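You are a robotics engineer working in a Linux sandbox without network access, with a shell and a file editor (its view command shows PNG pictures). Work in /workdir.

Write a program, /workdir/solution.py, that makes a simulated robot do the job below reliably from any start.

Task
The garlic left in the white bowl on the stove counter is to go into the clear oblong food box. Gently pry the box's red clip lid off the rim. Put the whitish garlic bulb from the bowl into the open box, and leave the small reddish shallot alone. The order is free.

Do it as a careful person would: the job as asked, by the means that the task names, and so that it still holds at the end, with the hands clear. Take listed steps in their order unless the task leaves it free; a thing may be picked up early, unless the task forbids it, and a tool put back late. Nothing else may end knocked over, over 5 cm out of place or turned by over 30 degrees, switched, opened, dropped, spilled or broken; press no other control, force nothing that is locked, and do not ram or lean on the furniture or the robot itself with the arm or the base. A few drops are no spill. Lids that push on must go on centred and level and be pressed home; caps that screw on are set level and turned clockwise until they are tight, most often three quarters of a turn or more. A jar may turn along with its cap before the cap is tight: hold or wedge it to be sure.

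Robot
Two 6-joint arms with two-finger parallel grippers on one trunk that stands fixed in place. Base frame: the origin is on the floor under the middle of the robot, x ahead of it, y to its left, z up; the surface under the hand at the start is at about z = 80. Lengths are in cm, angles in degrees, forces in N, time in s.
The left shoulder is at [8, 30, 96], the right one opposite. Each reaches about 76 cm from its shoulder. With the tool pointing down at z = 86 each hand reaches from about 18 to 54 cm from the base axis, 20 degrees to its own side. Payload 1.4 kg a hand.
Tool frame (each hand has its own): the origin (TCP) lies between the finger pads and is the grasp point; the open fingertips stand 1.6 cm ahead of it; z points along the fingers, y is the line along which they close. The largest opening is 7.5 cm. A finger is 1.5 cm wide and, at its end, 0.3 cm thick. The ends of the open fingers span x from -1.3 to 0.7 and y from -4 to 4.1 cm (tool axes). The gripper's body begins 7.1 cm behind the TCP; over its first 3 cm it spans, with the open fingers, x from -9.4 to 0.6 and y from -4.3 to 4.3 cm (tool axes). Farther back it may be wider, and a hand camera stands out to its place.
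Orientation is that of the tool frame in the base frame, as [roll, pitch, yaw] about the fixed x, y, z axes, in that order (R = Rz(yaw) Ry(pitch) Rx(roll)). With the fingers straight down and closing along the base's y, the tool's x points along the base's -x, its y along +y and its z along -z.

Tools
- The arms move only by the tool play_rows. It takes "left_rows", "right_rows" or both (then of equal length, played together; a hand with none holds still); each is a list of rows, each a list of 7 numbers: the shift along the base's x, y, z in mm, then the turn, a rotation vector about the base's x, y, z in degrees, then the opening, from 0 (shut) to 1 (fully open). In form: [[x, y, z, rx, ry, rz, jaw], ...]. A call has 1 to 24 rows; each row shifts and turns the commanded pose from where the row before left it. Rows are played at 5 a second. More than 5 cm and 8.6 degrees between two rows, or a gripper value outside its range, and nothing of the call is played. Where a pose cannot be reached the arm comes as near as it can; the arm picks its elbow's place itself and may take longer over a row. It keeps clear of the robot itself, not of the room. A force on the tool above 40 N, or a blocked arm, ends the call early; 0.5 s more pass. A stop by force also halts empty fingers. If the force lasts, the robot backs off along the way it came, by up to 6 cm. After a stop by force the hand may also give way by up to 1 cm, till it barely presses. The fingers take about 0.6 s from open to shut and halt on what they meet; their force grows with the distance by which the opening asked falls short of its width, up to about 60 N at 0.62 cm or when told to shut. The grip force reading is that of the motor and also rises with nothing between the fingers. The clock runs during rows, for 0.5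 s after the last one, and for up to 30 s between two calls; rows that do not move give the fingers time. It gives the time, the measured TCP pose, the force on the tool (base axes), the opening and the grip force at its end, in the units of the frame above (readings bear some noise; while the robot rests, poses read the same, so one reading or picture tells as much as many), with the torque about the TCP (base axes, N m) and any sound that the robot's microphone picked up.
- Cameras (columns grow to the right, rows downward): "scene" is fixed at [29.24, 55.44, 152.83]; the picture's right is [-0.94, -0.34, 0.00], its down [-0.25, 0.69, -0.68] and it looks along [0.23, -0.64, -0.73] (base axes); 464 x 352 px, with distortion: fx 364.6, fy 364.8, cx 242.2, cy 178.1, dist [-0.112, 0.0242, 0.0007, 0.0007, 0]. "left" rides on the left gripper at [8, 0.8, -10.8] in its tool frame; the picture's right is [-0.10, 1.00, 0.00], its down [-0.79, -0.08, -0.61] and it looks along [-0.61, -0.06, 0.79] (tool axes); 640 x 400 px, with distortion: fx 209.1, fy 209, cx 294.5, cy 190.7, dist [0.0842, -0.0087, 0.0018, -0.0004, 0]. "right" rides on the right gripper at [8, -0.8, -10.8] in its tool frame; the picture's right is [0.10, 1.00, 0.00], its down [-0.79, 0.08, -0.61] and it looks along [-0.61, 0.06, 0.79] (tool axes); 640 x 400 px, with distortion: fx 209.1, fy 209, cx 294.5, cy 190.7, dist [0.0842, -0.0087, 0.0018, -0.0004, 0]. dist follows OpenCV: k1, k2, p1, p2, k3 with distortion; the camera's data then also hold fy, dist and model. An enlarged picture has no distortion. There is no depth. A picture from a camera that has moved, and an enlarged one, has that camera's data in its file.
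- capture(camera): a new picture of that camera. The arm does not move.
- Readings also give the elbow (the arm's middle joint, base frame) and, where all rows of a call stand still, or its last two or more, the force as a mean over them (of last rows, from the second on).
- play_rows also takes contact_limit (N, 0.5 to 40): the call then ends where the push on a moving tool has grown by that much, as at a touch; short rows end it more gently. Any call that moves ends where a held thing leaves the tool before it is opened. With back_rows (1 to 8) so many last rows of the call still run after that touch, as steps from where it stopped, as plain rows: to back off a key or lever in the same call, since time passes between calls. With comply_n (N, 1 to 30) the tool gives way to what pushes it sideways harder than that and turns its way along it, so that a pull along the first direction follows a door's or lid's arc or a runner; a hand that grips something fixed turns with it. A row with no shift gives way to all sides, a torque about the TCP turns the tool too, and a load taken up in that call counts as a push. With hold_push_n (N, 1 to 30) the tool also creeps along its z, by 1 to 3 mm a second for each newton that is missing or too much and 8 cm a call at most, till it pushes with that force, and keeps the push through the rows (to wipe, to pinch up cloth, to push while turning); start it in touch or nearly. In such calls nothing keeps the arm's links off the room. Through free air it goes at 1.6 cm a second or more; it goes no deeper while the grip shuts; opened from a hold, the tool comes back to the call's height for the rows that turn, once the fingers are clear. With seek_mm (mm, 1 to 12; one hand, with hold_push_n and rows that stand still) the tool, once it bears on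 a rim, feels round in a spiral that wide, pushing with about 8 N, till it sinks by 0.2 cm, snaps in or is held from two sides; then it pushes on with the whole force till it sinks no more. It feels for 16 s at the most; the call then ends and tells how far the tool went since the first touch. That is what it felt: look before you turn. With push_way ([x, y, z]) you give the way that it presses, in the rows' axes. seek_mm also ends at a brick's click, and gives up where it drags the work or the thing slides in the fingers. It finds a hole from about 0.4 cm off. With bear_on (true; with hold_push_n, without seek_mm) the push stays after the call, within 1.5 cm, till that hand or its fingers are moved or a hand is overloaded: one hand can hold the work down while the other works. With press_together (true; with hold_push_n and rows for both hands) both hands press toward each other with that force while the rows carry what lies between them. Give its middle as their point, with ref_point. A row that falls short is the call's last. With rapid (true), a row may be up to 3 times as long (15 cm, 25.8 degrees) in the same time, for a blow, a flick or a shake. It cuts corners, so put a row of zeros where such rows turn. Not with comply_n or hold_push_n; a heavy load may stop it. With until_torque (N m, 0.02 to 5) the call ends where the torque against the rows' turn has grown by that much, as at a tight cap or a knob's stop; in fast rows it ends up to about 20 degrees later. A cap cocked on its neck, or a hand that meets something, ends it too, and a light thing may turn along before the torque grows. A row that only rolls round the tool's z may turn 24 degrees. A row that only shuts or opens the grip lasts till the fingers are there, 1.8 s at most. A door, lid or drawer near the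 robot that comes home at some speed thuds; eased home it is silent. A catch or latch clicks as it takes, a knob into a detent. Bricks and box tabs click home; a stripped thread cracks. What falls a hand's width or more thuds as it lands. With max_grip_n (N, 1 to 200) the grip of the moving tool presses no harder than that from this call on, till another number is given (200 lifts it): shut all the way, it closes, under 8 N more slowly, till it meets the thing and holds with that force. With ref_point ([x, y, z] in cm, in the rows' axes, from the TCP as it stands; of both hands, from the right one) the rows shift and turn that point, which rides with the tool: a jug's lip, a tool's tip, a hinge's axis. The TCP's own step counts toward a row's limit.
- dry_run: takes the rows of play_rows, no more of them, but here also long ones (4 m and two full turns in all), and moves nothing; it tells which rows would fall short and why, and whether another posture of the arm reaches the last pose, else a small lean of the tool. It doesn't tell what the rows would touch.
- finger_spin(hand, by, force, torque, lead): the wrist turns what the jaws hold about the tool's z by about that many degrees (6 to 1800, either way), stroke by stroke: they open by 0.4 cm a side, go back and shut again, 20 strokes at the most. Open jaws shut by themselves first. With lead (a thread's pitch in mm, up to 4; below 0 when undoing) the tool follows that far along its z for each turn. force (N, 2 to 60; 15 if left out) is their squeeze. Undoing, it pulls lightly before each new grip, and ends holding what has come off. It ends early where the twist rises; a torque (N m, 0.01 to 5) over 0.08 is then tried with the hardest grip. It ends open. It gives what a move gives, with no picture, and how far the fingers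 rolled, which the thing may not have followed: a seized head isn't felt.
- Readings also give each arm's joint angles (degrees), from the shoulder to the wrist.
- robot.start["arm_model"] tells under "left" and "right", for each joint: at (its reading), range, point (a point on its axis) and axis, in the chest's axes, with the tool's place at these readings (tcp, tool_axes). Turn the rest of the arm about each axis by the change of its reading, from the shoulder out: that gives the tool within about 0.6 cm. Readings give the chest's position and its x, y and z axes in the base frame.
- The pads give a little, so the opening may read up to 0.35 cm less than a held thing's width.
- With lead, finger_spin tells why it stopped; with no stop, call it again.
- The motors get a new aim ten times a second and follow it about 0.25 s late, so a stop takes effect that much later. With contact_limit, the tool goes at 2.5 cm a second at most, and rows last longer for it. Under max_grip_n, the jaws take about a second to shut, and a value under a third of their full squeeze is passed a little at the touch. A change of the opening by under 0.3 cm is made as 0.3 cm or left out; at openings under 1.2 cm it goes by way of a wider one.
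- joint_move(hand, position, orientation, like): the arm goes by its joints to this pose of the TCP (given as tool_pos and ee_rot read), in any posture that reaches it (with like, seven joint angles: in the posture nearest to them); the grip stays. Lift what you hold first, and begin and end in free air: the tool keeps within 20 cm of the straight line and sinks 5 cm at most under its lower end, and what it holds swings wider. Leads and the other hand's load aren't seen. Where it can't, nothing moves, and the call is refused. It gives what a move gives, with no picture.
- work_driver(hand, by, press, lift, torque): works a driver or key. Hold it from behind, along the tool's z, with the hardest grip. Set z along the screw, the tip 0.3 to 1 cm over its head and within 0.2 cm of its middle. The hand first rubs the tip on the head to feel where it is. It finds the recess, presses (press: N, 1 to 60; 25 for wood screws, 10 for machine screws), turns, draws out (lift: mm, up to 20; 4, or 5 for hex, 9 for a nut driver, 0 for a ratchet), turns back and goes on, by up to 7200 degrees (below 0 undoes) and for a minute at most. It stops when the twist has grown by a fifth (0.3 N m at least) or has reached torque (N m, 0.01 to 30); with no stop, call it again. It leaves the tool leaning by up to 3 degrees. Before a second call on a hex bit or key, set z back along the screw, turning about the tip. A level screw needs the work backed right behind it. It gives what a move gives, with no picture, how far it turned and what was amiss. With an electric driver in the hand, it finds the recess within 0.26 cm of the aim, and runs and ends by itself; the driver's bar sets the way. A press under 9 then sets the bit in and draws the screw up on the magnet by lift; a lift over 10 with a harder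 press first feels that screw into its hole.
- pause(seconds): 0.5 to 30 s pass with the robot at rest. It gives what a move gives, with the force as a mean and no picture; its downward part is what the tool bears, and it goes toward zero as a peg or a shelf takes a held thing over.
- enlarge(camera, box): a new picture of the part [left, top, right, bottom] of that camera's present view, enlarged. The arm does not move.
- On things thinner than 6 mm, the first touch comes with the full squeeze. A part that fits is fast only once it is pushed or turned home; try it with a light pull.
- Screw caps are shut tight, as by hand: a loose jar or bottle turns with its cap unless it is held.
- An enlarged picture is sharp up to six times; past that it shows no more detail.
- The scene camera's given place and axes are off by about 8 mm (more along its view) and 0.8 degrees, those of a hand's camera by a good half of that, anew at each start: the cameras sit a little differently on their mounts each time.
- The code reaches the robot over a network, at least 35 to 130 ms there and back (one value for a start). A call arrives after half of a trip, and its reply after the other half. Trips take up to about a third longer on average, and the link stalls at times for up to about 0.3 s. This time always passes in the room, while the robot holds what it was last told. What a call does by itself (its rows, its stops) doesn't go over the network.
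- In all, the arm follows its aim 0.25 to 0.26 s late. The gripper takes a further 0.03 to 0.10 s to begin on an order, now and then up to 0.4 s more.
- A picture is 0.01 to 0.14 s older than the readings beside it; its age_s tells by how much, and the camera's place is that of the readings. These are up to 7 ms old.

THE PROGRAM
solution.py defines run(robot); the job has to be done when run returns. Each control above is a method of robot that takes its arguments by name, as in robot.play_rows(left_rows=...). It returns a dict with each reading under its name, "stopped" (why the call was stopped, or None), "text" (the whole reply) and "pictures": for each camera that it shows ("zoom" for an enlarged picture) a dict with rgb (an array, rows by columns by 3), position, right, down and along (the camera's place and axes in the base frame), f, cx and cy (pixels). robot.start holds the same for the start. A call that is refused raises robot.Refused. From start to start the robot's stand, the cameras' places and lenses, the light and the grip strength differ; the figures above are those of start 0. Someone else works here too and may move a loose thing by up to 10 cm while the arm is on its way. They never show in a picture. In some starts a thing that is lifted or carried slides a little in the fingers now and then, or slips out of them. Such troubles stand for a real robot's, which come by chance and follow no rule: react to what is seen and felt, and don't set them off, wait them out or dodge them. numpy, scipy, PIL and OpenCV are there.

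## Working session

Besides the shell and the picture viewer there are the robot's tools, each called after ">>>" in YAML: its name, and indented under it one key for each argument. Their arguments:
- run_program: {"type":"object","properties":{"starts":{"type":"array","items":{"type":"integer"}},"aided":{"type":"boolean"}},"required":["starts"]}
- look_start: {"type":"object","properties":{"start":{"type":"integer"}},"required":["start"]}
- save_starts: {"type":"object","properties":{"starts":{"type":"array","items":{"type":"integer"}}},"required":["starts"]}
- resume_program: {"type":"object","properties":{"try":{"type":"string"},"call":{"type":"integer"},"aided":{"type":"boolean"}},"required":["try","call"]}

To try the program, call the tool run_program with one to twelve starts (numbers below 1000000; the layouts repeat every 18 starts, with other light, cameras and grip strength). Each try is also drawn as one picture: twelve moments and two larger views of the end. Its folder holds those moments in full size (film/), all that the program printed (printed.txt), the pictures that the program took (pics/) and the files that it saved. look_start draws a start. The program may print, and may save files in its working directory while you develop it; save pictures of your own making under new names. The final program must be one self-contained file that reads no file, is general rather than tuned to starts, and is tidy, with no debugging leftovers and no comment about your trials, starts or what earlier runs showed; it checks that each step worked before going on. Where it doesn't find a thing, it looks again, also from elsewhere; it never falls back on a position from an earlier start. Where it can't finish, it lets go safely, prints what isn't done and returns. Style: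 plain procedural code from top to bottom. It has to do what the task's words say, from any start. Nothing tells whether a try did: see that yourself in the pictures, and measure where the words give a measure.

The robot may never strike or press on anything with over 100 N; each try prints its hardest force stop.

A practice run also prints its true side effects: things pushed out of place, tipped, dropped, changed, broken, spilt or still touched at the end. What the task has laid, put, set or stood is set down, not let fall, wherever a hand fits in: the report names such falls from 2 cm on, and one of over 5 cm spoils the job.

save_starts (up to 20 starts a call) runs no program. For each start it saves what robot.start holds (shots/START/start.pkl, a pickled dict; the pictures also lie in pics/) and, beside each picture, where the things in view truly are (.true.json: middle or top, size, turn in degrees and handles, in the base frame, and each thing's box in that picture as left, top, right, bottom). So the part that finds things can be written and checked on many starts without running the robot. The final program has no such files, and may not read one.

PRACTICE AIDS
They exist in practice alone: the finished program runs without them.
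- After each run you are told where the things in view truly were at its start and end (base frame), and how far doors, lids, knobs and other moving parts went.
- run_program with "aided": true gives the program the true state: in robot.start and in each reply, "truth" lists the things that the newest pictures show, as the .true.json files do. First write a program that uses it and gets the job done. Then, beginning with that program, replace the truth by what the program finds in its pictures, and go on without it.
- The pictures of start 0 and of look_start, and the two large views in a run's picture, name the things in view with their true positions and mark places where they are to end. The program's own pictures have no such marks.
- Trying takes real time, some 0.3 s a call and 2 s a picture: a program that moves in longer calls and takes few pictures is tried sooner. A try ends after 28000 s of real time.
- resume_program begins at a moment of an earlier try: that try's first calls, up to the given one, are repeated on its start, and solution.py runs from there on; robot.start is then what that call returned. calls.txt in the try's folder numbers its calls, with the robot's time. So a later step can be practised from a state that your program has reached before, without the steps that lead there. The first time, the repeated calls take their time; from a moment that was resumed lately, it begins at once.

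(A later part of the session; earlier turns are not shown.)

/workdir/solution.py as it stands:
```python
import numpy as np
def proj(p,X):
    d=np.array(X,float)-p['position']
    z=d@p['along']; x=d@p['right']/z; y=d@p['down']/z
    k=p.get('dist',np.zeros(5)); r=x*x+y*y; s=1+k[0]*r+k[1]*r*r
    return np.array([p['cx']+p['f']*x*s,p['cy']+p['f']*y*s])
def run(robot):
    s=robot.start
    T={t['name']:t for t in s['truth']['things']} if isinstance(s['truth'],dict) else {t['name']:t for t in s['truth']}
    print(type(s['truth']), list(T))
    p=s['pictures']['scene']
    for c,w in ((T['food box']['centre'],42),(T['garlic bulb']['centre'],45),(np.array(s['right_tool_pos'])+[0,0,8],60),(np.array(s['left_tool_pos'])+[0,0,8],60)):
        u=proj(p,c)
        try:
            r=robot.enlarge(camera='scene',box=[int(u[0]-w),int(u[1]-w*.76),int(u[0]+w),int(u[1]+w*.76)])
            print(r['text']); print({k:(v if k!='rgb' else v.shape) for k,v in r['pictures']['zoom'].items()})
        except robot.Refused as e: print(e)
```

>>> run_program:
  starts: [6,17]
  aided: true

```text
start 6: the program ran to its end; ended at 0 s after 4 calls; force stops 0; side effects: none; picture: runs/002_start6/film.png
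truly, at the start (base frame, cm): food box middle [51.5, -6.0, 83.4], turned -90.0 degrees; garlic bulb middle [68.5, 11.4, 83.5], turned -90.0 degrees; shallot middle [47.5, 30.0, 81.7], turned -90.0 degrees; tomato sauce bottle middle [63.0, 36.2, 91.8], turned -90.0 degrees; food box lid middle [51.5, -6.0, 86.6], turned -90.0 degrees; sugar jar middle [68.0, 25.5, 90.7], turned -90.0 degrees; sugar jar lid middle [68.0, 25.5, 100.5], turned -90.0 degrees; annatto oil bottle middle [71.0, -28.5, 91.8], turned -90.0 degrees; serving bowl middle [68.5, 11.4, 83.6], turned -90.0 degrees; stock powder jar middle [74.0, 40.8, 91.2], turned -90.0 degrees; stock powder jar lid middle [74.0, 40.8, 101.5], turned -90.0 degrees; pan lid middle [71.5, -8.6, 85.6], turned -90.0 degrees; brown plate middle [71.5, -8.6, 81.7], turned -90.0 degrees
truly, at the end (base frame, cm): food box middle [51.5, -6.0, 83.4], turned -90.0 degrees; garlic bulb middle [68.5, 11.4, 83.5], turned -90.0 degrees; shallot middle [47.5, 30.0, 81.7], turned -90.0 degrees; tomato sauce bottle middle [63.0, 36.2, 91.8], turned -90.0 degrees; food box lid middle [51.5, -6.0, 86.6], turned -90.0 degrees; sugar jar middle [68.0, 25.5, 90.7], turned -90.0 degrees; sugar jar lid middle [68.0, 25.5, 100.5], turned -90.0 degrees; annatto oil bottle middle [71.0, -28.5, 91.8], turned -90.0 degrees; serving bowl middle [68.5, 11.4, 83.6], turned -90.0 degrees; stock powder jar middle [74.0, 40.8, 91.2], turned -90.0 degrees; stock powder jar lid middle [74.0, 40.8, 101.5], turned -90.0 degrees; pan lid middle [71.5, -8.6, 85.6], turned -90.0 degrees; brown plate middle [71.5, -8.6, 81.7], turned -90.0 degrees
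<class 'list'> ['food box', 'garlic bulb', 'shallot', 'tomato sauce bottle', 'food box lid', 'sugar jar', 'sugar jar lid', 'annatto oil bottle', 'serving bowl', 'stock powder jar', 'stock powder jar lid', 'pan lid', 'brown plate']
5.47 times; it has an f, cx and cy of its own
{'position': array([ 70.14, -61.04, 145.66]), 'right': array([0.9419, 0.336 , 0.    ]), 'down': array([ 0.2002, -0.5613, -0.803 ]), 'along': array([-0.2698,  0.7564, -0.5959]), 'f': 2415.5, 'cx': 205.6, 'cy': -262.4, 'age_s': 0.021, 'rgb': (354, 464, 3)}
5.03 times; it has an f, cx and cy of its own
{'position': array([ 70.14, -61.04, 145.66]), 'right': array([0.9419, 0.336 , 0.    ]), 'down': array([ 0.2002, -0.5613, -0.803 ]), 'along': array([-0.2698,  0.7564, -0.5959]), 'f': 2219.0, 'cx': -316.3, 'cy': -36.5, 'age_s': 0.044, 'rgb': (354, 464, 3)}
3.66 times; it has an f, cx and cy of its own
{'position': array([ 70.14, -61.04, 145.66]), 'right': array([0.9419, 0.336 , 0.    ]), 'down': array([ 0.2002, -0.5613, -0.803 ]), 'along': array([-0.2698,  0.7564, -0.5959]), 'f': 1614.4, 'cx': 733.0, 'cy': -252.3, 'age_s': 0.033, 'rgb': (354, 464, 3)}
3.83 times; it has an f, cx and cy of its own
{'position': array([ 70.14, -61.04, 145.66]), 'right': array([0.9419, 0.336 , 0.    ]), 'down': array([ 0.2002, -0.5613, -0.803 ]), 'along': array([-0.2698,  0.7564, -0.5959]), 'f': 1689.1, 'cx': 209.6, 'cy': 469.0, 'age_s': 0.046, 'rgb': (354, 464, 3)}

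start 17: the program ran to its end; ended at 0 s after 4 calls; force stops 0; side effects: none; picture: runs/002_start17/film.png
truly, at the start (base frame, cm): food box middle [51.5, -11.0, 83.4], turned -90.0 degrees; garlic bulb middle [68.5, 6.4, 83.5], turned -90.0 degrees; shallot middle [47.5, 25.0, 81.7], turned -90.0 degrees; food box lid middle [51.5, -11.0, 86.6], turned -90.0 degrees; tomato sauce bottle middle [63.0, 31.2, 91.8], turned -90.0 degrees; sugar jar middle [68.0, 20.5, 90.7], turned -90.0 degrees; annatto oil bottle middle [71.0, -33.5, 91.8], turned -90.0 degrees; sugar jar lid middle [68.0, 20.5, 100.5], turned -90.0 degrees; stock powder jar middle [74.0, 35.8, 91.2], turned -90.0 degrees; pan lid middle [71.5, -13.6, 85.6], turned -90.0 degrees; brown plate middle [71.5, -13.6, 81.7], turned -90.0 degrees; serving bowl middle [68.5, 6.4, 83.6], turned -90.0 degrees; hob right zone button middle [65.0, 64.0, 86.0], slid to -0.0 (shut 0.0, open 0.2)
truly, at the end (base frame, cm): food box middle [51.5, -11.0, 83.4], turned -90.0 degrees; garlic bulb middle [68.5, 6.4, 83.5], turned -90.0 degrees; shallot middle [47.5, 25.0, 81.7], turned -90.0 degrees; food box lid middle [51.5, -11.0, 86.6], turned -90.0 degrees; tomato sauce bottle middle [63.0, 31.2, 91.8], turned -90.0 degrees; sugar jar middle [68.0, 20.5, 90.7], turned -90.0 degrees; annatto oil bottle middle [71.0, -33.5, 91.8], turned -90.0 degrees; sugar jar lid middle [68.0, 20.5, 100.5], turned -90.0 degrees; stock powder jar middle [74.0, 35.8, 91.2], turned -90.0 degrees; pan lid middle [71.5, -13.6, 85.6], turned -90.0 degrees; brown plate middle [71.5, -13.6, 81.7], turned -90.0 degrees; serving bowl middle [68.5, 6.4, 83.6], turned -90.0 degrees; hob right zone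 button middle [65.0, 64.0, 86.0], slid to -0.0 (shut 0.0, open 0.2)
truly, parts that move: hob right zone button slides from 0 (shut) to 2 (open) mm: -0 at the start, -0 to -0 on the way, -0 at the end
<class 'list'> ['food box', 'garlic bulb', 'shallot', 'food box lid', 'tomato sauce bottle', 'sugar jar', 'annatto oil bottle', 'sugar jar lid', 'stock powder jar', 'pan lid', 'brown plate', 'serving bowl', 'hob right zone button']
5.50 times; it has an f, cx and cy of its own
{'position': array([ 19.85,  36.08, 164.6 ]), 'right': array([-0.8153, -0.579 ,  0.    ]), 'down': array([-0.4341,  0.6111, -0.6619]), 'along': array([ 0.3833, -0.5396, -0.7496]), 'f': 2427.5, 'cx': 199.8, 'cy': -98.2, 'age_s': 0.08, 'rgb': (354, 464, 3)}
5.01 times; it has an f, cx and cy of its own
{'position': array([ 19.85,  36.08, 164.6 ]), 'right': array([-0.8153, -0.579 ,  0.    ]), 'down': array([-0.4341,  0.6111, -0.6619]), 'along': array([ 0.3833, -0.5396, -0.7496]), 'f': 2210.4, 'cx': 756.2, 'cy': -157.5, 'age_s': 0.113, 'rgb': (354, 464, 3)}
3.78 times; it has an f, cx and cy of its own
{'position': array([ 19.85,  36.08, 164.6 ]), 'right': array([-0.8153, -0.579 ,  0.    ]), 'down': array([-0.4341,  0.6111, -0.6619]), 'along': array([ 0.3833, -0.5396, -0.7496]), 'f': 1669.5, 'cx': -162.2, 'cy': 252.9, 'age_s': 0.069, 'rgb': (354, 464, 3)}
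359 is not a number from 0 to 352
```

```bash
cd /workdir; ls runs/002_start6 runs/002_start6/*/; cat runs/002_start6/calls.txt; cat > dev/mont.py <<'E'
import sys, numpy as np
from PIL import Image
out=sys.argv[1]; cols=int(sys.argv[2]); fs=sys.argv[3:]
ims=[Image.open(f).convert('RGB') for f in fs]
w=max(i.width for i in ims); h=max(i.height for i in ims)
rows=(len(ims)+cols-1)//cols
M=Image.new('RGB',(w*cols,h*rows))
for k,i in enumerate(ims): M.paste(i,((k%cols)*w,(k//cols)*h))
if M.width>1600: M=M.resize((1600,int(M.height*1600/M.width)),Image.LANCZOS)
M.save(out)
E
python3 dev/mont.py pics/a.png 3 runs/002_start6/pics/*zoom*.png runs/002_start17/pics/*zoom*.png
```

```text
runs/002_start6:
calls.txt
film
film.png
pics
printed.txt
solution.py

runs/002_start6/film/:
00_0s.png
01_0s.png
02_0s.png
03_0s.png
04_0s.png
05_0s.png
06_0s.png
07_0s.png
08_0s.png
09_0s.png
10_0s.png
11_0s.png

runs/002_start6/pics/:
000_left.json
000_left.png
000_right.json
000_right.png
000_scene.json
000_scene.png
001_zoom.json
001_zoom.png
002_zoom.json
002_zoom.png
003_zoom.json
003_zoom.png
004_zoom.json
004_zoom.png
1 0.1 s enlarge
2 0.2 s enlarge
3 0.3 s enlarge
4 0.3 s enlarge
```

View /workdir/pics/a.png

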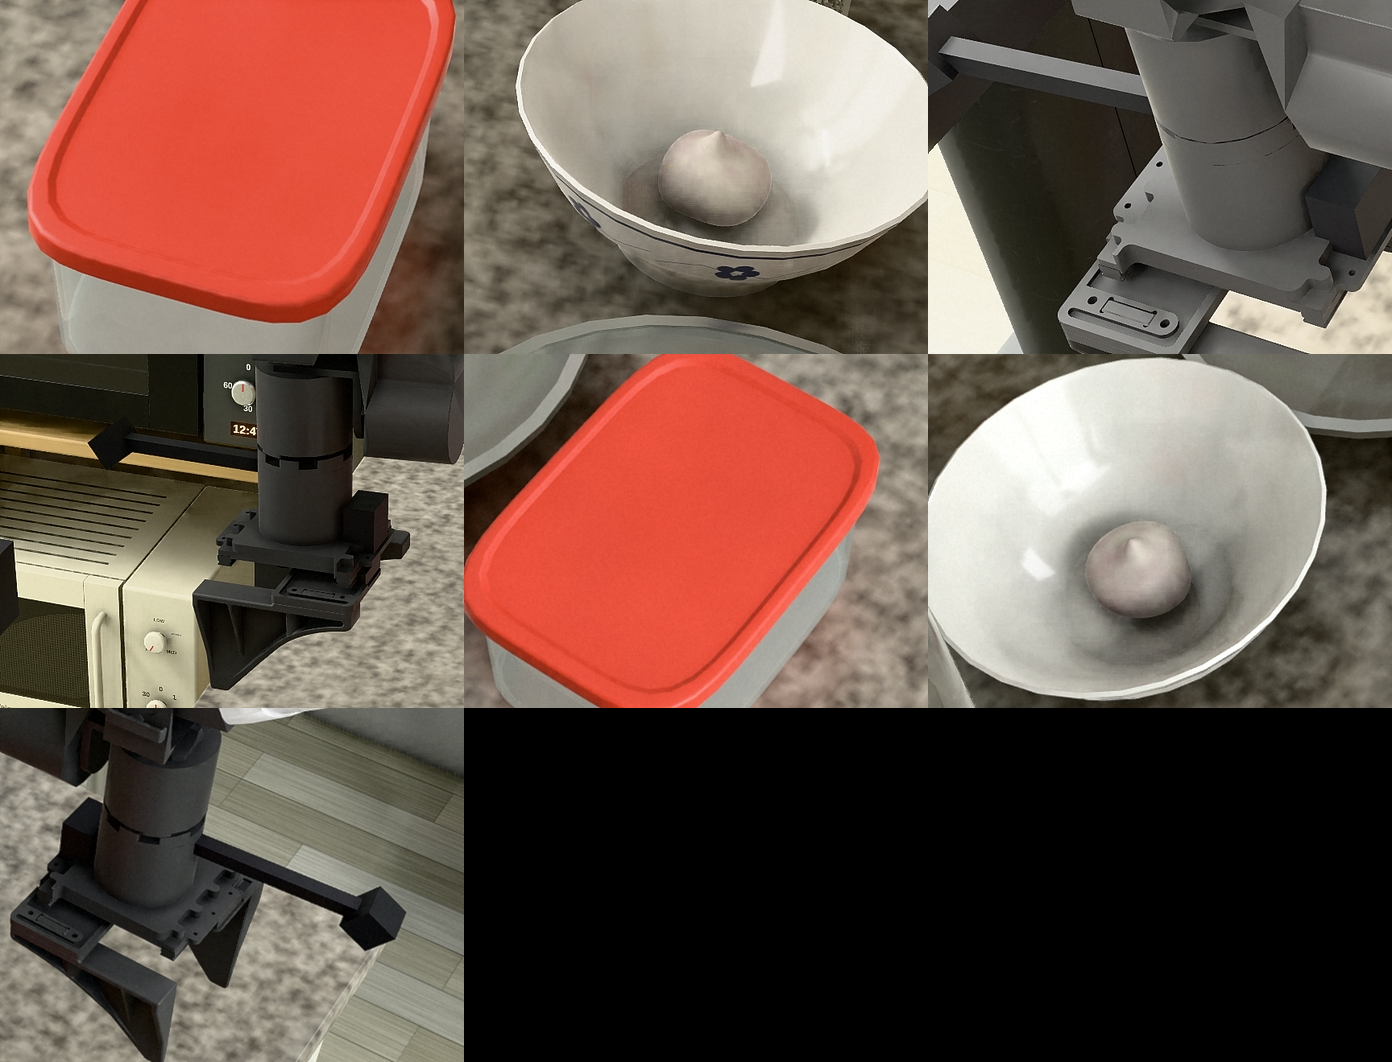

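```bash
cd /workdir; cat > dev/lib.py <<'E'
import numpy as np, cv2
from scipy.spatial.transform import Rotation as Rot
np.set_printoptions(precision=2,suppress=True,linewidth=160)
def unit(v):
    v=np.array(v,float); return v/np.linalg.norm(v)
def frame(z,y):
    z=unit(z); y=np.array(y,float); y=unit(y-z*(y@z)); return np.column_stack([np.cross(y,z),y,z])
def rv(v): return Rot.from_rotvec(np.array(v,float),degrees=True).as_matrix()
def logr(R): return Rot.from_matrix(R).as_rotvec(degrees=True)
def proj(p,X):
    d=np.array(X,float)-p['position']
    z=d@p['along']; x=d@p['right']/z; y=d@p['down']/z
    k=p.get('dist',np.zeros(5)); r=x*x+y*y; s=1+k[0]*r+k[1]*r*r
    return np.stack([p['cx']+p['f']*(x*s+2*k[2]*x*y+k[3]*(r+2*x*x)),p['cy']+p.get('fy',p['f'])*(y*s+k[2]*(r+2*y*y)+2*k[3]*x*y)],-1)
def fk(m,q,pts=False):
    R=np.eye(3); t=np.zeros(3); P=[]
    for i in range(7):
        a=np.array(m['axis'][i]); c=np.array(m['point'][i])
        P.append(R@c+t+[0,0,96])
        Q=rv(a*(q[i]-m['at'][i]))
        t=R@(c-Q@c)+t; R=R@Q
    o=(R@np.array(m['tcp'])+t+[0,0,96],R@np.array(m['tool_axes']).T)
    return o+(np.array(P),) if pts else o
def ik(m,p,R,q0=None):
    from scipy.optimize import least_squares
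    idx=[0,1,3,4,5,6]; rg=np.array(m['range'])[idx]
    q0=np.array(m['at'] if q0 is None else q0,float)
    def full(x):
        q=np.zeros(7); q[idx]=x; return q
    def f(x):
        a,B=fk(m,full(x)); return np.r_[a-p,logr(B@R.T)*0.3]
    s=least_squares(f,np.clip(q0[idx],rg[:,0]+.1,rg[:,1]-.1),bounds=(rg[:,0],rg[:,1]))
    return full(s.x),np.linalg.norm(s.fun)
def pose(r,h):
    return np.array(r[h+'_tool_pos'],float),Rot.from_euler('xyz',r[h+'_ee_rot'],degrees=True).as_matrix()
class G: pass
def init(robot):
    G.robot=robot; G.r=robot.start; G.cmd={h:list(pose(robot.start,h)) for h in('left','right')}
    G.jaw={h:min(1,robot.start[h+'_opening']/7.5) for h in G.cmd}
    G.T={}; upd(robot.start)
def upd(r):
    for t in r.get('truth',[]) or []: G.T[t['name']]=t
def show(tag,hs=('left','right')):
    r=G.r
    for h in hs:
        p,R=pose(r,h)
        print(f"{tag} t={r['time']:.1f} {h[0]} p={p} e={p-G.cmd[h][0]} er={logr(R@G.cmd[h][1].T).round(1)} F={r[h+'_wrist_force']} T={r[h+'_torque']} o={r[h+'_opening']} g={r[h+'_finger_force']}", r['stopped'] or '')
    for k in r:
        if 'sound' in k or 'heard' in k: print('   ',k,r[k])
def tr(*names):
    for n in names or ('food box','food box lid'):
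        t=G.T[n]; print('     ',n,t['centre'],t['yaw'],t['tilt'],t['foot_top_z'])
def move(goals,step=3.0,turn=7.0,hold=0,**kw):
    n=1; D={}
    for h,(p,R,j) in goals.items():
        p0,R0=G.cmd[h]; p=p0 if p is None else np.array(p,float); R=R0 if R is None else R
        D[h]=(p-p0,logr(R@R0.T),G.jaw[h] if j is None else j)
        n=max(n,int(np.ceil(np.linalg.norm(D[h][0])/step)),int(np.ceil(np.linalg.norm(D[h][1])/turn)))
    rows={h:[[*(d/n*10),*(w/n),j]]*n+[[0]*6+[j]]*hold for h,(d,w,j) in D.items()}
    for i in range(0,n+hold,24):
        r=G.robot.play_rows(**{h+'_rows':[[float(x) for x in y] for y in rows[h][i:i+24]] for h in rows},**kw)
        G.r=r; upd(r)
        if r['stopped']: break
    for h,(d,w,j) in D.items():
        G.jaw[h]=j
        if r['stopped']: G.cmd[h]=list(pose(r,h))
        else: G.cmd[h]=[G.cmd[h][0]+d,rv(w)@G.cmd[h][1]]
    return r
def go(h,p=None,R=None,j=None,**kw): return move({h:(p,R,j)},**kw)
def cap(c):
    r=G.robot.capture(camera=c); upd(r); return r['pictures'][c]
def zoom(c,X,w,p=None):
    p=p or cap(c); u=proj(p,X); H,W=p['rgb'].shape[:2]; hh=w*H/W
    u=np.clip(u,[w,hh],[W-w,H-hh])
    r=G.robot.enlarge(camera=c,box=[int(u[0]-w),int(u[1]-hh),int(u[0]+w),int(u[1]+hh)]); upd(r); return r['pictures']['zoom']
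E
cat > dev/t1.py <<'E'
import sys,pickle; sys.path.insert(0,'dev')
from lib import *
s=pickle.load(open('shots/0/start.pkl','rb'))
m=s['arm_model']['right']
for p in ([46.5,-20,86.6],[51.5,-15,86.6],[51.5,-20,86.6]):
  for az in (0,30,45,60,75,90):
    for dip in (0,15,30):
      z=[np.cos(np.radians(az))*np.cos(np.radians(dip)),np.sin(np.radians(az))*np.cos(np.radians(dip)),-np.sin(np.radians(dip))]
      o=[]
      for y in ([0,0,1],[0,0,-1]):
        R=frame(z,y); best=min((ik(m,np.array(p),R,q0) for q0 in (None,[30,40,0,60,0,90,90],[30,40,0,60,0,90,-90])),key=lambda a:a[1]); o.append((best[0].round(),round(best[1],1)))
      print(p,az,dip,*o)
E
python3 dev/t1.py
```

```text
[46.5, -20, 86.6] 0 0 (array([ 14.,  34.,   0., 156., -88., 104.,  92.]), np.float64(3.8)) (array([ 32.,  41.,   0., 147., -88., 124., -84.]), np.float64(2.7))
[46.5, -20, 86.6] 0 15 (array([ 13.,  33.,   0., 157., -85., 102.,  93.]), np.float64(0.0)) (array([ 30.,  34.,   0., 149., -76., 119., -81.]), np.float64(0.0))
[46.5, -20, 86.6] 0 30 (array([ 12.,  16.,   0., 152., -47., 100.,  96.]), np.float64(0.0)) (array([ 29.,  20.,   0., 144., -40., 115., -75.]), np.float64(0.0))
[46.5, -20, 86.6] 30 0 (array([ -5.,  42.,   0., 146., -88.,  53.,  84.]), np.float64(2.5)) (array([ 12.,  34.,   0., 156., -88.,  72., -93.]), np.float64(3.7))
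[46.5, -20, 86.6] 30 15 (array([ -4.,  34.,   0., 148., -74.,  58.,  80.]), np.float64(0.0)) (array([ 13.,  33.,   0., 157., -85.,  74., -94.]), np.float64(0.0))
[46.5, -20, 86.6] 30 30 (array([ -2.,  20.,   0., 143., -39.,  63.,  73.]), np.float64(0.0)) (array([ 14.,  16.,   0., 152., -47.,  77., -98.]), np.float64(0.0))
[46.5, -20, 86.6] 45 0 (array([ -9.,  48.,   0., 137., -88.,  35.,  84.]), np.float64(1.3)) (array([  1.,  38.,   0., 153., -88.,  45., -98.]), np.float64(3.0))
[46.5, -20, 86.6] 45 15 (array([ -8.,  35.,   0., 139., -60.,  40.,  71.]), np.float64(0.0)) (array([   4.,   32.,    0.,  155.,  -77.,   51., -103.]), np.float64(0.0))
[46.5, -20, 86.6] 45 30 (array([ -6.,  24.,   0., 132., -24.,  48.,  59.]), np.float64(0.0)) (array([   6.,   16.,    0.,  149.,  -38.,   57., -112.]), np.float64(0.0))
[46.5, -20, 86.6] 60 0 (array([-10.,  54.,   0., 126., -88.,  20.,  88.]), np.float64(0.2)) (array([  -5.,   44.,    0.,  146.,  -88.,   24., -101.]), np.float64(1.6))
[46.5, -20, 86.6] 60 15 (array([-10.,  37.,   0., 126., -35.,  25.,  55.]), np.float64(0.0)) (array([  -3.,   30.,    0.,  147.,  -56.,   30., -117.]), np.float64(0.0))
[46.5, -20, 86.6] 60 30 (array([ -7.,  30.,   0., 118.,  -2.,  37.,  40.]), np.float64(0.0)) (array([   2.,   19.,    0.,  146.,  -35.,   45., -118.]), np.float64(2.3))
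[46.5, -20, 86.6] 75 0 (array([-10.,  58.,   0., 114., -82.,   5.,  90.]), np.float64(0.0)) (array([ -9.,  50.,   0., 137., -88.,   6., -99.]), np.float64(0.3))
[46.5, -20, 86.6] 75 15 (array([ -9.,  44.,   0., 103.,  13.,  16.,  21.]), np.float64(0.0)) (array([  -6.,   37.,    0.,  141.,  -58.,   16., -118.]), np.float64(2.7))
[46.5, -20, 86.6] 75 30 (array([-7., 40.,  0., 99., 28., 31., 16.]), np.float64(0.0)) (array([  -0.,   25.,    0.,  144.,  -42.,   33., -118.]), np.float64(5.8))
[46.5, -20, 86.6] 90 0 (array([ -8.,  69.,   0.,  64.,  88.,   5., -41.]), np.float64(2.0)) (array([-10.,  59.,   0.,  93.,  88.,   7., 118.]), np.float64(1.8))
[46.5, -20, 86.6] 90 15 (array([ -8.,  63.,   0.,  65.,  79.,  17., -28.]), np.float64(0.0)) (array([-11.,  58.,   0.,  90.,  88.,  15., 118.]), np.float64(2.8))
[46.5, -20, 86.6] 90 30 (array([ -6.,  53.,   0.,  73.,  63.,  30., -11.]), np.float64(0.0)) (array([-12.,  57.,   0.,  86.,  88.,  24., 118.]), np.float64(6.2))
[51.5, -15, 86.6] 0 0 (array([ 20.,  44.,   0., 141., -88., 111.,  92.]), np.float64(2.2)) (array([ 34.,  51.,   0., 131., -88., 125., -88.]), np.float64(0.9))
[51.5, -15, 86.6] 0 15 (array([ 20.,  36.,   0., 142., -73., 109.,  95.]), np.float64(0.0)) (array([ 33.,  39.,   0., 132., -64., 122., -80.]), np.float64(0.0))
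[51.5, -15, 86.6] 0 30 (array([ 19.,  25.,   0., 137., -40., 106., 100.]), np.float64(0.0)) (array([ 32.,  30.,   0., 126., -32., 117., -73.]), np.float64(0.0))
[51.5, -15, 86.6] 30 0 (array([  5.,  48.,   0., 134., -88.,  64.,  88.]), np.float64(1.4)) (array([ 20.,  44.,   0., 141., -88.,  80., -91.]), np.float64(2.2))
[51.5, -15, 86.6] 30 15 (array([  5.,  38.,   0., 136., -68.,  66.,  83.]), np.float64(0.0)) (array([ 20.,  36.,   0., 142., -74.,  80., -93.]), np.float64(0.0))
[51.5, -15, 86.6] 30 30 (array([  6.,  28.,   0., 130., -36.,  70.,  78.]), np.float64(0.0)) (array([ 21.,  25.,   0., 137., -41.,  82., -95.]), np.float64(0.0))
[51.5, -15, 86.6] 45 0 (array([  0.,  54.,   0., 125., -88.,  45.,  89.]), np.float64(0.3)) (array([ 11.,  45.,   0., 140., -88.,  55., -93.]), np.float64(1.9))
[51.5, -15, 86.6] 45 15 (array([  1.,  40.,   0., 127., -57.,  48.,  76.]), np.float64(0.0)) (array([ 12.,  36.,   0., 141., -70.,  59., -99.]), np.float64(0.0))
[51.5, -15, 86.6] 45 30 (array([  3.,  32.,   0., 120., -24.,  54.,  65.]), np.float64(0.0)) (array([  14.,   25.,    0.,  135.,  -36.,   63., -107.]), np.float64(0.0))
[51.5, -15, 86.6] 60 0 (array([ -2.,  58.,   0., 114., -82.,  28.,  90.]), np.float64(0.0)) (array([  4.,  49.,   0., 134., -88.,  34., -94.]), np.float64(1.0))
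[51.5, -15, 86.6] 60 15 (array([ -2.,  44.,   0., 115., -39.,  32.,  64.]), np.float64(0.0)) (array([   6.,   36.,    0.,  135.,  -57.,   38., -110.]), np.float64(0.0))
[51.5, -15, 86.6] 60 30 (array([  0.,  38.,   0., 107.,  -6.,  42.,  50.]), np.float64(0.0)) (array([   9.,   26.,    0.,  131.,  -27.,   48., -118.]), np.float64(0.9))
[51.5, -15, 86.6] 75 0 (array([ -3.,  62.,   0., 101., -73.,  12.,  90.]), np.float64(0.0)) (array([  0.,  54.,   0., 125., -88.,  15., -92.]), np.float64(0.1))
[51.5, -15, 86.6] 75 15 (array([-2., 49.,  0., 96., -5., 20., 42.]), np.float64(0.0)) (array([   2.,   39.,    0.,  128.,  -46.,   23., -118.]), np.float64(1.5))
[51.5, -15, 86.6] 75 30 (array([-0., 46.,  0., 87., 22., 33., 28.]), np.float64(0.0)) (array([   7.,   31.,    0.,  129.,  -31.,   37., -118.]), np.float64(4.4))
[51.5, -15, 86.6] 90 0 (array([ -2.,  82.,   0.,  35.,  88.,   2., -25.]), np.float64(0.6)) (array([  -1.,   50.,    0.,  117.,  -49.,    2., -118.]), np.float64(1.1))
[51.5, -15, 86.6] 90 15 (array([-1., 68.,  0., 54., 63., 15., -5.]), np.float64(0.0)) (array([  -0.,   47.,    0.,  120.,  -48.,    8., -118.]), np.float64(4.1))
[51.5, -15, 86.6] 90 30 (array([ 1., 62.,  0., 56., 61., 30.,  1.]), np.float64(0.0)) (array([   4.,   39.,    0.,  126.,  -41.,   22., -118.]), np.float64(7.6))
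[51.5, -20, 86.6] 0 0 (array([ 11.,  42.,   0., 144., -88., 101.,  91.]), np.float64(2.6)) (array([ 27.,  47.,   0., 137., -88., 118., -87.]), np.float64(1.7))
[51.5, -20, 86.6] 0 15 (array([ 11.,  36.,   0., 146., -76., 100.,  93.]), np.float64(0.0)) (array([ 26.,  37.,   0., 139., -69., 115., -83.]), np.float64(0.0))
[51.5, -20, 86.6] 0 30 (array([ 10.,  23.,   0., 140., -43.,  99.,  95.]), np.float64(0.0)) (array([ 25.,  26.,   0., 133., -37., 111., -77.]), np.float64(0.0))
[51.5, -20, 86.6] 30 0 (array([ -4.,  49.,   0., 134., -88.,  55.,  87.]), np.float64(1.3)) (array([ 10.,  42.,   0., 144., -88.,  70., -92.]), np.float64(2.5))
[51.5, -20, 86.6] 30 15 (array([ -3.,  38.,   0., 136., -66.,  58.,  80.]), np.float64(0.0)) (array([ 11.,  35.,   0., 146., -75.,  72., -95.]), np.float64(0.0))
[51.5, -20, 86.6] 30 30 (array([ -2.,  28.,   0., 130., -33.,  63.,  73.]), np.float64(0.0)) (array([ 12.,  23.,   0., 140., -41.,  75., -99.]), np.float64(0.0))
[51.5, -20, 86.6] 45 0 (array([ -8.,  54.,   0., 125., -88.,  37.,  89.]), np.float64(0.2)) (array([  2.,  45.,   0., 141., -88.,  46., -95.]), np.float64(1.9))
[51.5, -20, 86.6] 45 15 (array([ -7.,  40.,   0., 126., -53.,  41.,  72.]), np.float64(0.0)) (array([   3.,   35.,    0.,  143.,  -68.,   50., -103.]), np.float64(0.0))
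[51.5, -20, 86.6] 45 30 (array([ -5.,  32.,   0., 119., -19.,  49.,  59.]), np.float64(0.0)) (array([   5.,   23.,    0.,  137.,  -33.,   56., -113.]), np.float64(0.0))
[51.5, -20, 86.6] 60 0 (array([ -9.,  58.,   0., 113., -81.,  21.,  90.]), np.float64(0.0)) (array([ -4.,  50.,   0., 134., -88.,  25., -95.]), np.float64(0.8))
[51.5, -20, 86.6] 60 15 (array([ -8.,  44.,   0., 112., -30.,  26.,  57.]), np.float64(0.0)) (array([  -3.,   35.,    0.,  135.,  -49.,   31., -117.]), np.float64(0.0))
[51.5, -20, 86.6] 60 30 (array([ -6.,  38.,   0., 104.,   3.,  38.,  41.]), np.float64(0.0)) (array([   2.,   26.,    0.,  134.,  -30.,   44., -118.]), np.float64(2.4))
[51.5, -20, 86.6] 75 0 (array([ -9.,  63.,   0., 100., -72.,   6.,  90.]), np.float64(0.0)) (array([ -8.,  55.,   0., 125., -88.,   7., -91.]), np.float64(0.0))
[51.5, -20, 86.6] 75 15 (array([-8., 52.,  0., 88., 17., 16., 24.]), np.float64(0.0)) (array([  -5.,   41.,    0.,  129.,  -49.,   17., -118.]), np.float64(2.6))
[51.5, -20, 86.6] 75 30 (array([-6., 49.,  0., 82., 35., 31., 17.]), np.float64(0.0)) (array([  -1.,   32.,    0.,  132.,  -36.,   32., -118.]), np.float64(5.8))
[51.5, -20, 86.6] 90 0 (array([ -7.,  79.,   0.,  41.,  88.,   4., -28.]), np.float64(2.1)) (array([  -7.,   49.,    0.,  120.,  -51.,    2., -118.]), np.float64(2.8))
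[51.5, -20, 86.6] 90 15 (array([ -7.,  77.,   0.,  36.,  88.,  16., -22.]), np.float64(0.3)) (array([-10.,  64.,   0.,  79.,  88.,  11., 118.]), np.float64(4.4))
[51.5, -20, 86.6] 90 30 (array([ -5.,  67.,   0.,  46.,  76.,  30., -10.]), np.float64(0.0)) (array([-11.,  63.,   0.,  75.,  88.,  20., 118.]), np.float64(7.3))
```

```bash
cd /workdir; cat > dev/mk.sh <<'E'
#!/bin/bash
cat /workdir/dev/lib.py - > /workdir/solution.py
E
chmod +x dev/mk.sh; dev/mk.sh <<'E'
def dirv(az,dip):
    a,d=np.radians([az,dip]); return np.array([np.cos(a)*np.cos(d),np.sin(a)*np.cos(d),-np.sin(d)])
def run(robot):
    init(robot)
    r=go('right',[40,-30,95]); show('up',['right']); print(r['text'], list(r['pictures']), list(r))
    R=frame(dirv(40,60),[0.64,-.77,0])@rv([0,0,180])
    R0=G.cmd['right'][1]
    R=frame(dirv(45,15),[0,0,1])
    print(logr(R@R0.T))
    go('right',[43,-26,94],R); show('tilt',['right']); print(G.r['right_joint angles'])
    R=frame(dirv(45,10),[0,0,-1])
    R=frame(dirv(60,5),[0,0,1])
    go('right',[47,-24,86],R); show('low',['right']); print(G.r['right_joint angles'])
    p=cap('right')
    zoom('right',[51.5,-19,85],53,p)
    zoom('right',[46.5,-18,85],53,p)
    zoom('right',[46,-8,85],80,p)
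    zoom('scene',[47,-24,86],60)
E
```

```text
(no output)
```

>>> run_program:
  starts: [2]
  aided: true

```text
start 2: the program ran to its end; ended at 6 s after 9 calls; force stops 0; side effects: none; picture: runs/003_start2/film.png
truly, at the start (base frame, cm): food box middle [51.5, -11.0, 83.4], turned -90.0 degrees; garlic bulb middle [68.5, 6.4, 83.5], turned -90.0 degrees; shallot middle [47.5, 25.0, 81.7], turned -90.0 degrees; food box lid middle [51.5, -11.0, 86.6], turned -90.0 degrees; tomato sauce bottle middle [63.0, 31.2, 91.8], turned -90.0 degrees; sugar jar middle [68.0, 20.5, 90.7], turned -90.0 degrees; annatto oil bottle middle [71.0, -33.5, 91.8], turned -90.0 degrees; sugar jar lid middle [68.0, 20.5, 100.5], turned -90.0 degrees; stock powder jar middle [74.0, 35.8, 91.2], turned -90.0 degrees; pan lid middle [71.5, -13.6, 85.6], turned -90.0 degrees; brown plate middle [71.5, -13.6, 81.7], turned -90.0 degrees; stock powder jar lid middle [74.0, 35.8, 101.5], turned -90.0 degrees; serving bowl middle [68.5, 6.4, 83.6], turned -90.0 degrees; hob right zone button middle [65.0, 64.0, 86.0], slid to -0.0 (shut 0.0, open 0.2)
truly, at the end (base frame, cm): food box middle [51.5, -11.0, 83.4], turned -90.0 degrees; garlic bulb middle [68.5, 6.4, 83.5], turned -90.0 degrees; shallot middle [47.5, 25.0, 81.7], turned -90.0 degrees; food box lid middle [51.5, -11.0, 86.6], turned -90.0 degrees; tomato sauce bottle middle [63.0, 31.2, 91.8], turned -90.0 degrees; annatto oil bottle middle [71.0, -33.5, 91.8], turned -90.0 degrees; pan lid middle [71.5, -13.6, 85.6], turned -90.0 degrees; brown plate middle [71.5, -13.6, 81.7], turned -90.0 degrees; sugar jar middle [68.0, 20.5, 90.7], turned -90.0 degrees; sugar jar lid middle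 [68.0, 20.5, 100.5], turned -90.0 degrees; stock powder jar middle [74.0, 35.8, 91.2], turned -90.0 degrees; stock powder jar lid middle [74.0, 35.8, 101.5], turned -90.0 degrees; serving bowl middle [68.5, 6.4, 83.6], turned -90.0 degrees; salt jar middle [86.0, -39.3, 89.9], turned -90.0 degrees; hob right zone button middle [65.0, 64.0, 86.0], slid to -0.0 (shut 0.0, open 0.2)
truly, parts that move: hob right zone button slides from 0 (shut) to 2 (open) mm: -0 at the start, -0 to -0 on the way, -0 at the end
up t=1.2 r p=[ 39.79 -30.02  94.46] e=[-0.21 -0.02 -0.54] er=[-0.   0.8 -0.1] F=[-0.7, 0.6, -2.4] T=[0.01, -0.04, -0.02] o=7.49 g=0.1 
time: 1.2
left_tool_pos: [39.73, 29.62, 88.56]
left_ee_rot: [-179.7, 0.1, 179.3]
left_wrist_force: [0.2, -0.9, -0.4]
left_torque: [0.02, 0.01, 0.02]
left_opening: 7.49
left_finger_force: 0.0
left_joint angles: [0.5, 26.7, 0.0, 93.2, 60.0, 89.7, -0.2]
left_elbow: [19.8, 29.91, 119.61]
right_tool_pos: [39.79, -30.02, 94.46]
right_ee_rot: [179.6, -0.7, -179.9]
right_wrist_force: [-0.7, 0.6, -2.4]
right_torque: [0.01, -0.04, -0.02]
right_opening: 7.49
right_finger_force: 0.1
right_joint angles: [-0.2, 25.4, 0.0, 81.6, 73.7, 89.6, -0.3]
right_elbow: [19.31, -30.0, 119.9]
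right joints allow a turn about the tool's z of: [120.0, -120.0]
chest position: [-0.0, 0.0, 96.0]
chest axes: [[1.0, 0.0, 0.0], [0.0, 1.0, 0.0], [0.0, 0.0, 1.0]] [] ['stopped', 'text', 'time', 'left_tool_pos', 'left_ee_rot', 'left_wrist_force', 'left_torque', 'left_opening', 'left_finger_force', 'left_joint angles', 'left_elbow', 'right_tool_pos', 'right_ee_rot', 'right_wrist_force', 'right_torque', 'right_opening', 'right_finger_force', 'right_joint angles', 'right_elbow', "right joints allow a turn about the tool's z of", 'chest position', 'chest axes', 'truth', 'pictures']
[ 70.6  -29.   -38.44]
tilt t=4.4 r p=[ 43.25 -26.13  94.18] e=[ 0.25 -0.13  0.18] er=[-0.6 -0.6 -0.4] F=[0.5, -0.7, 2.5] T=[-0.03, 0.04, -0.05] o=7.49 g=0.0 
[-20.0, 13.4, 0.0, 140.1, -31.7, 29.5, 60.7]
low t=5.8 r p=[ 47.04 -24.13  86.01] e=[ 0.04 -0.13  0.01] er=[-0.4 -0.1 -0.9] F=[-4.3, -1.0, 4.0] T=[-0.06, 0.03, -0.01] o=7.49 g=0.0 
[-16.3, 48.2, 0.0, 124.2, -62.1, 15.6, 70.2]
```

```bash
cd /workdir; ls runs/003_start2/pics/*png; python3 dev/mont.py pics/a.png 2 runs/003_start2/pics/00[1-9]*.png
```

```text
runs/003_start2/pics/000_left.png
runs/003_start2/pics/000_right.png
runs/003_start2/pics/000_scene.png
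runs/003_start2/pics/005_right.png
runs/003_start2/pics/006_zoom.png
runs/003_start2/pics/007_zoom.png
runs/003_start2/pics/008_zoom.png
runs/003_start2/pics/009_scene.png
runs/003_start2/pics/010_zoom.png
```

View /workdir/pics/a.png

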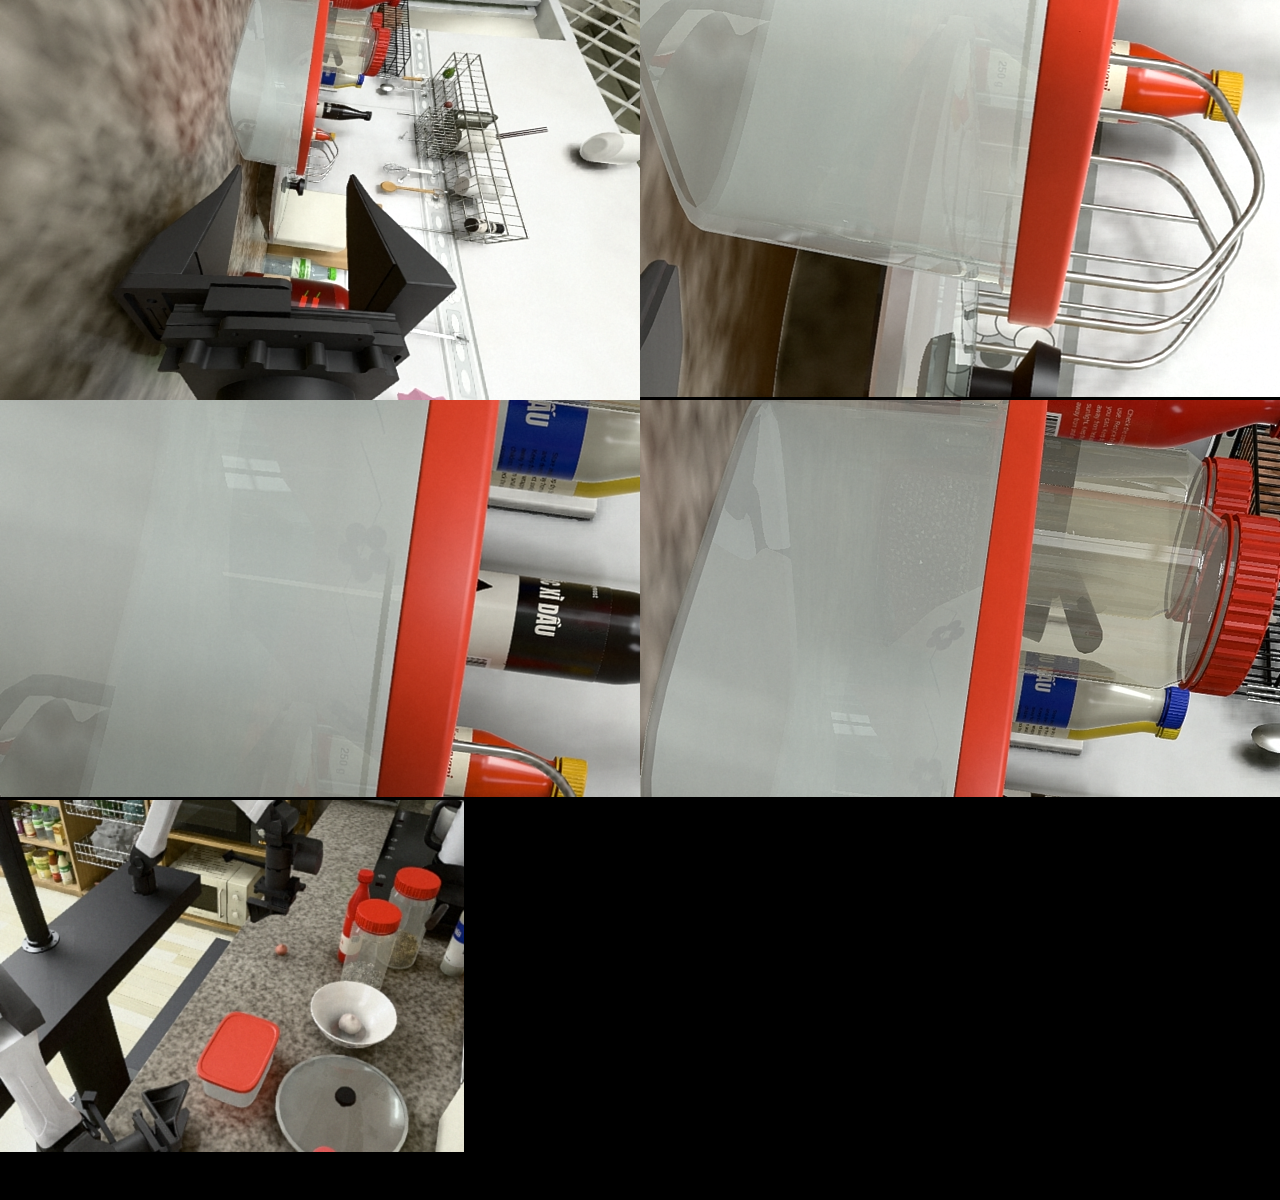

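```bash
cd /workdir; cat >> dev/lib.py <<'E'
def dirv(az,dip):
    a,d=np.radians([az,dip]); return np.array([np.cos(a)*np.cos(d),np.sin(a)*np.cos(d),-np.sin(d)])
def zs(X,w=50):
    return zoom('scene',X,w,G.robot.start['pictures'].get('scene') or cap('scene'))
E
dev/mk.sh <<'E'
def run(robot):
    init(robot)
    c=np.array(G.T['food box lid']['centre'])
    go('right',[40,-30,95])
    R=frame(dirv(45,15),[0,0,1])
    go('right',[43,-26,94],R)
    z=dirv(75,5); R=frame(z,[0,0,1])
    E=c+[-1.5,-8.45,0]
    go('right',E-z*5+[0,0,0.0],R,0.5); show('low',['right']); print(G.r['right_joint angles'])
    p=cap('right'); zoom('right',E,80,p)
    go('right',E-z*0.8,step=1); show('in',['right']); zoom('right',E,80,p); tr()
    go('right',j=0,hold=3); show('shut',['right']); zoom('right',E,80,p); tr()
    for k in range(3):
        go('right',G.cmd['right'][0]+[0,0,1.5],step=.5); show('lift',['right']); zoom('right',E,80,p); tr()
    zs(E)
E
```

```text
(no output)
```

>>> run_program:
  starts: [2]
  aided: true

```text
start 2: the program ran to its end; ended at 14 s after 16 calls; force stops 0; side effects: tub0 was pushed out of place; tub0/cap is still touched; picture: runs/004_start2/film.png
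truly, at the start (base frame, cm): food box middle [51.5, -11.0, 83.4], turned -90.0 degrees; garlic bulb middle [68.5, 6.4, 83.5], turned -90.0 degrees; shallot middle [47.5, 25.0, 81.7], turned -90.0 degrees; food box lid middle [51.5, -11.0, 86.6], turned -90.0 degrees; tomato sauce bottle middle [63.0, 31.2, 91.8], turned -90.0 degrees; sugar jar middle [68.0, 20.5, 90.7], turned -90.0 degrees; annatto oil bottle middle [71.0, -33.5, 91.8], turned -90.0 degrees; sugar jar lid middle [68.0, 20.5, 100.5], turned -90.0 degrees; stock powder jar middle [74.0, 35.8, 91.2], turned -90.0 degrees; pan lid middle [71.5, -13.6, 85.6], turned -90.0 degrees; brown plate middle [71.5, -13.6, 81.7], turned -90.0 degrees; stock powder jar lid middle [74.0, 35.8, 101.5], turned -90.0 degrees; serving bowl middle [68.5, 6.4, 83.6], turned -90.0 degrees; hob right zone button middle [65.0, 64.0, 86.0], slid to -0.0 (shut 0.0, open 0.2)
truly, at the end (base frame, cm): food box middle [51.5, -11.1, 86.8], turned -91.0 degrees; garlic bulb middle [68.5, 6.4, 83.5], turned -90.0 degrees; food box lid middle [51.6, -11.0, 90.1], turned -91.0 degrees; shallot middle [47.5, 25.0, 81.7], turned -90.0 degrees; tomato sauce bottle middle [63.0, 31.2, 91.8], turned -90.0 degrees; pan lid middle [71.5, -13.6, 85.6], turned -90.0 degrees; brown plate middle [71.5, -13.6, 81.7], turned -90.0 degrees; annatto oil bottle middle [71.0, -33.5, 91.8], turned -90.0 degrees; sugar jar middle [68.0, 20.5, 90.7], turned -90.0 degrees; sugar jar lid middle [68.0, 20.5, 100.5], turned -90.0 degrees; serving bowl middle [68.5, 6.4, 83.6], turned -90.0 degrees; stock powder jar middle [74.0, 35.8, 91.2], turned -90.0 degrees; stock powder jar lid middle [74.0, 35.8, 101.5], turned -90.0 degrees; salt jar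 middle [86.0, -39.3, 89.9], turned -90.0 degrees; hob right zone button middle [65.0, 64.0, 86.0], slid to -0.0 (shut 0.0, open 0.2); ladle middle [91.6, -17.6, 94.1], turned -1.0 degrees
truly, parts that move: hob right zone button slides from 0 (shut) to 2 (open) mm: -0 at the start, -0 to -0 on the way, -0 at the end
low t=6.1 r p=[ 48.72 -24.27  87.09] e=[ 0.01 -0.01  0.05] er=[-0.7  0.3 -0.2] F=[-5.6, 3.9, 3.0] T=[-0.16, 0.06, 0.03] o=3.8 g=0.0 
[-15.0, 54.9, 0.0, 85.5, 37.5, 5.8, 2.3]
in t=7.8 r p=[ 49.72 -20.26  86.32] e=[-0.07 -0.04 -0.35] er=[0.1 0.5 0.2] F=[3.2, -1.4, -1.8] T=[0.06, -0.01, 0.07] o=3.8 g=0.1 
      food box [51.5, -11.0, 83.4] -90.0 0 [80.0, 86.7]
      food box lid [51.5, -11.0, 86.6] -90.0 0 [86.2, 87.1]
shut t=9.6 r p=[ 49.75 -20.26  86.5 ] e=[-0.04 -0.04 -0.17] er=[ 0.2 -0.1 -0. ] F=[3.5, -0.5, -0.4] T=[0.13, -0.01, -0.05] o=0.88 g=52.1 
      food box [51.7, -11.1, 83.4] -90.0 0 [80.0, 86.8]
      food box lid [51.7, -11.1, 86.7] -90.0 0 [86.2, 87.2]
lift t=10.8 r p=[ 49.76 -20.24  87.49] e=[-0.03 -0.02 -0.68] er=[-0.   0.7 -0.4] F=[3.4, 0.2, -3.9] T=[-0.06, -0.02, 0.08] o=0.88 g=51.9 
      food box [51.6, -11.1, 84.3] -91.0 1 [80.7, 87.8]
      food box lid [51.7, -11.1, 87.5] -91.0 1 [86.9, 88.2]
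lift t=12.1 r p=[ 49.76 -20.2   88.73] e=[-0.03  0.02 -0.94] er=[-0.2  0.9 -0.5] F=[2.5, 0.2, -3.2] T=[-0.03, -0.03, 0.07] o=0.86 g=52.1 
      food box [51.7, -11.1, 85.4] -91.0 2 [81.8, 89.1]
      food box lid [51.7, -11.0, 88.7] -91.0 2 [88.0, 89.5]
lift t=13.4 r p=[ 49.7  -20.22  90.17] e=[-0.09 -0.   -1.  ] er=[-0.1  1.5 -0.5] F=[0.8, -0.3, -2.5] T=[-0.03, 0.0, 0.04] o=0.86 g=52.5 
      food box [51.5, -11.1, 86.8] -91.0 2 [83.1, 90.5]
      food box lid [51.6, -11.0, 90.1] -91.0 2 [89.2, 90.9]
```

```bash
cd /workdir; python3 dev/mont.py pics/a.png 3 runs/004_start2/pics/*zoom.png
```

```text
(no output)
```

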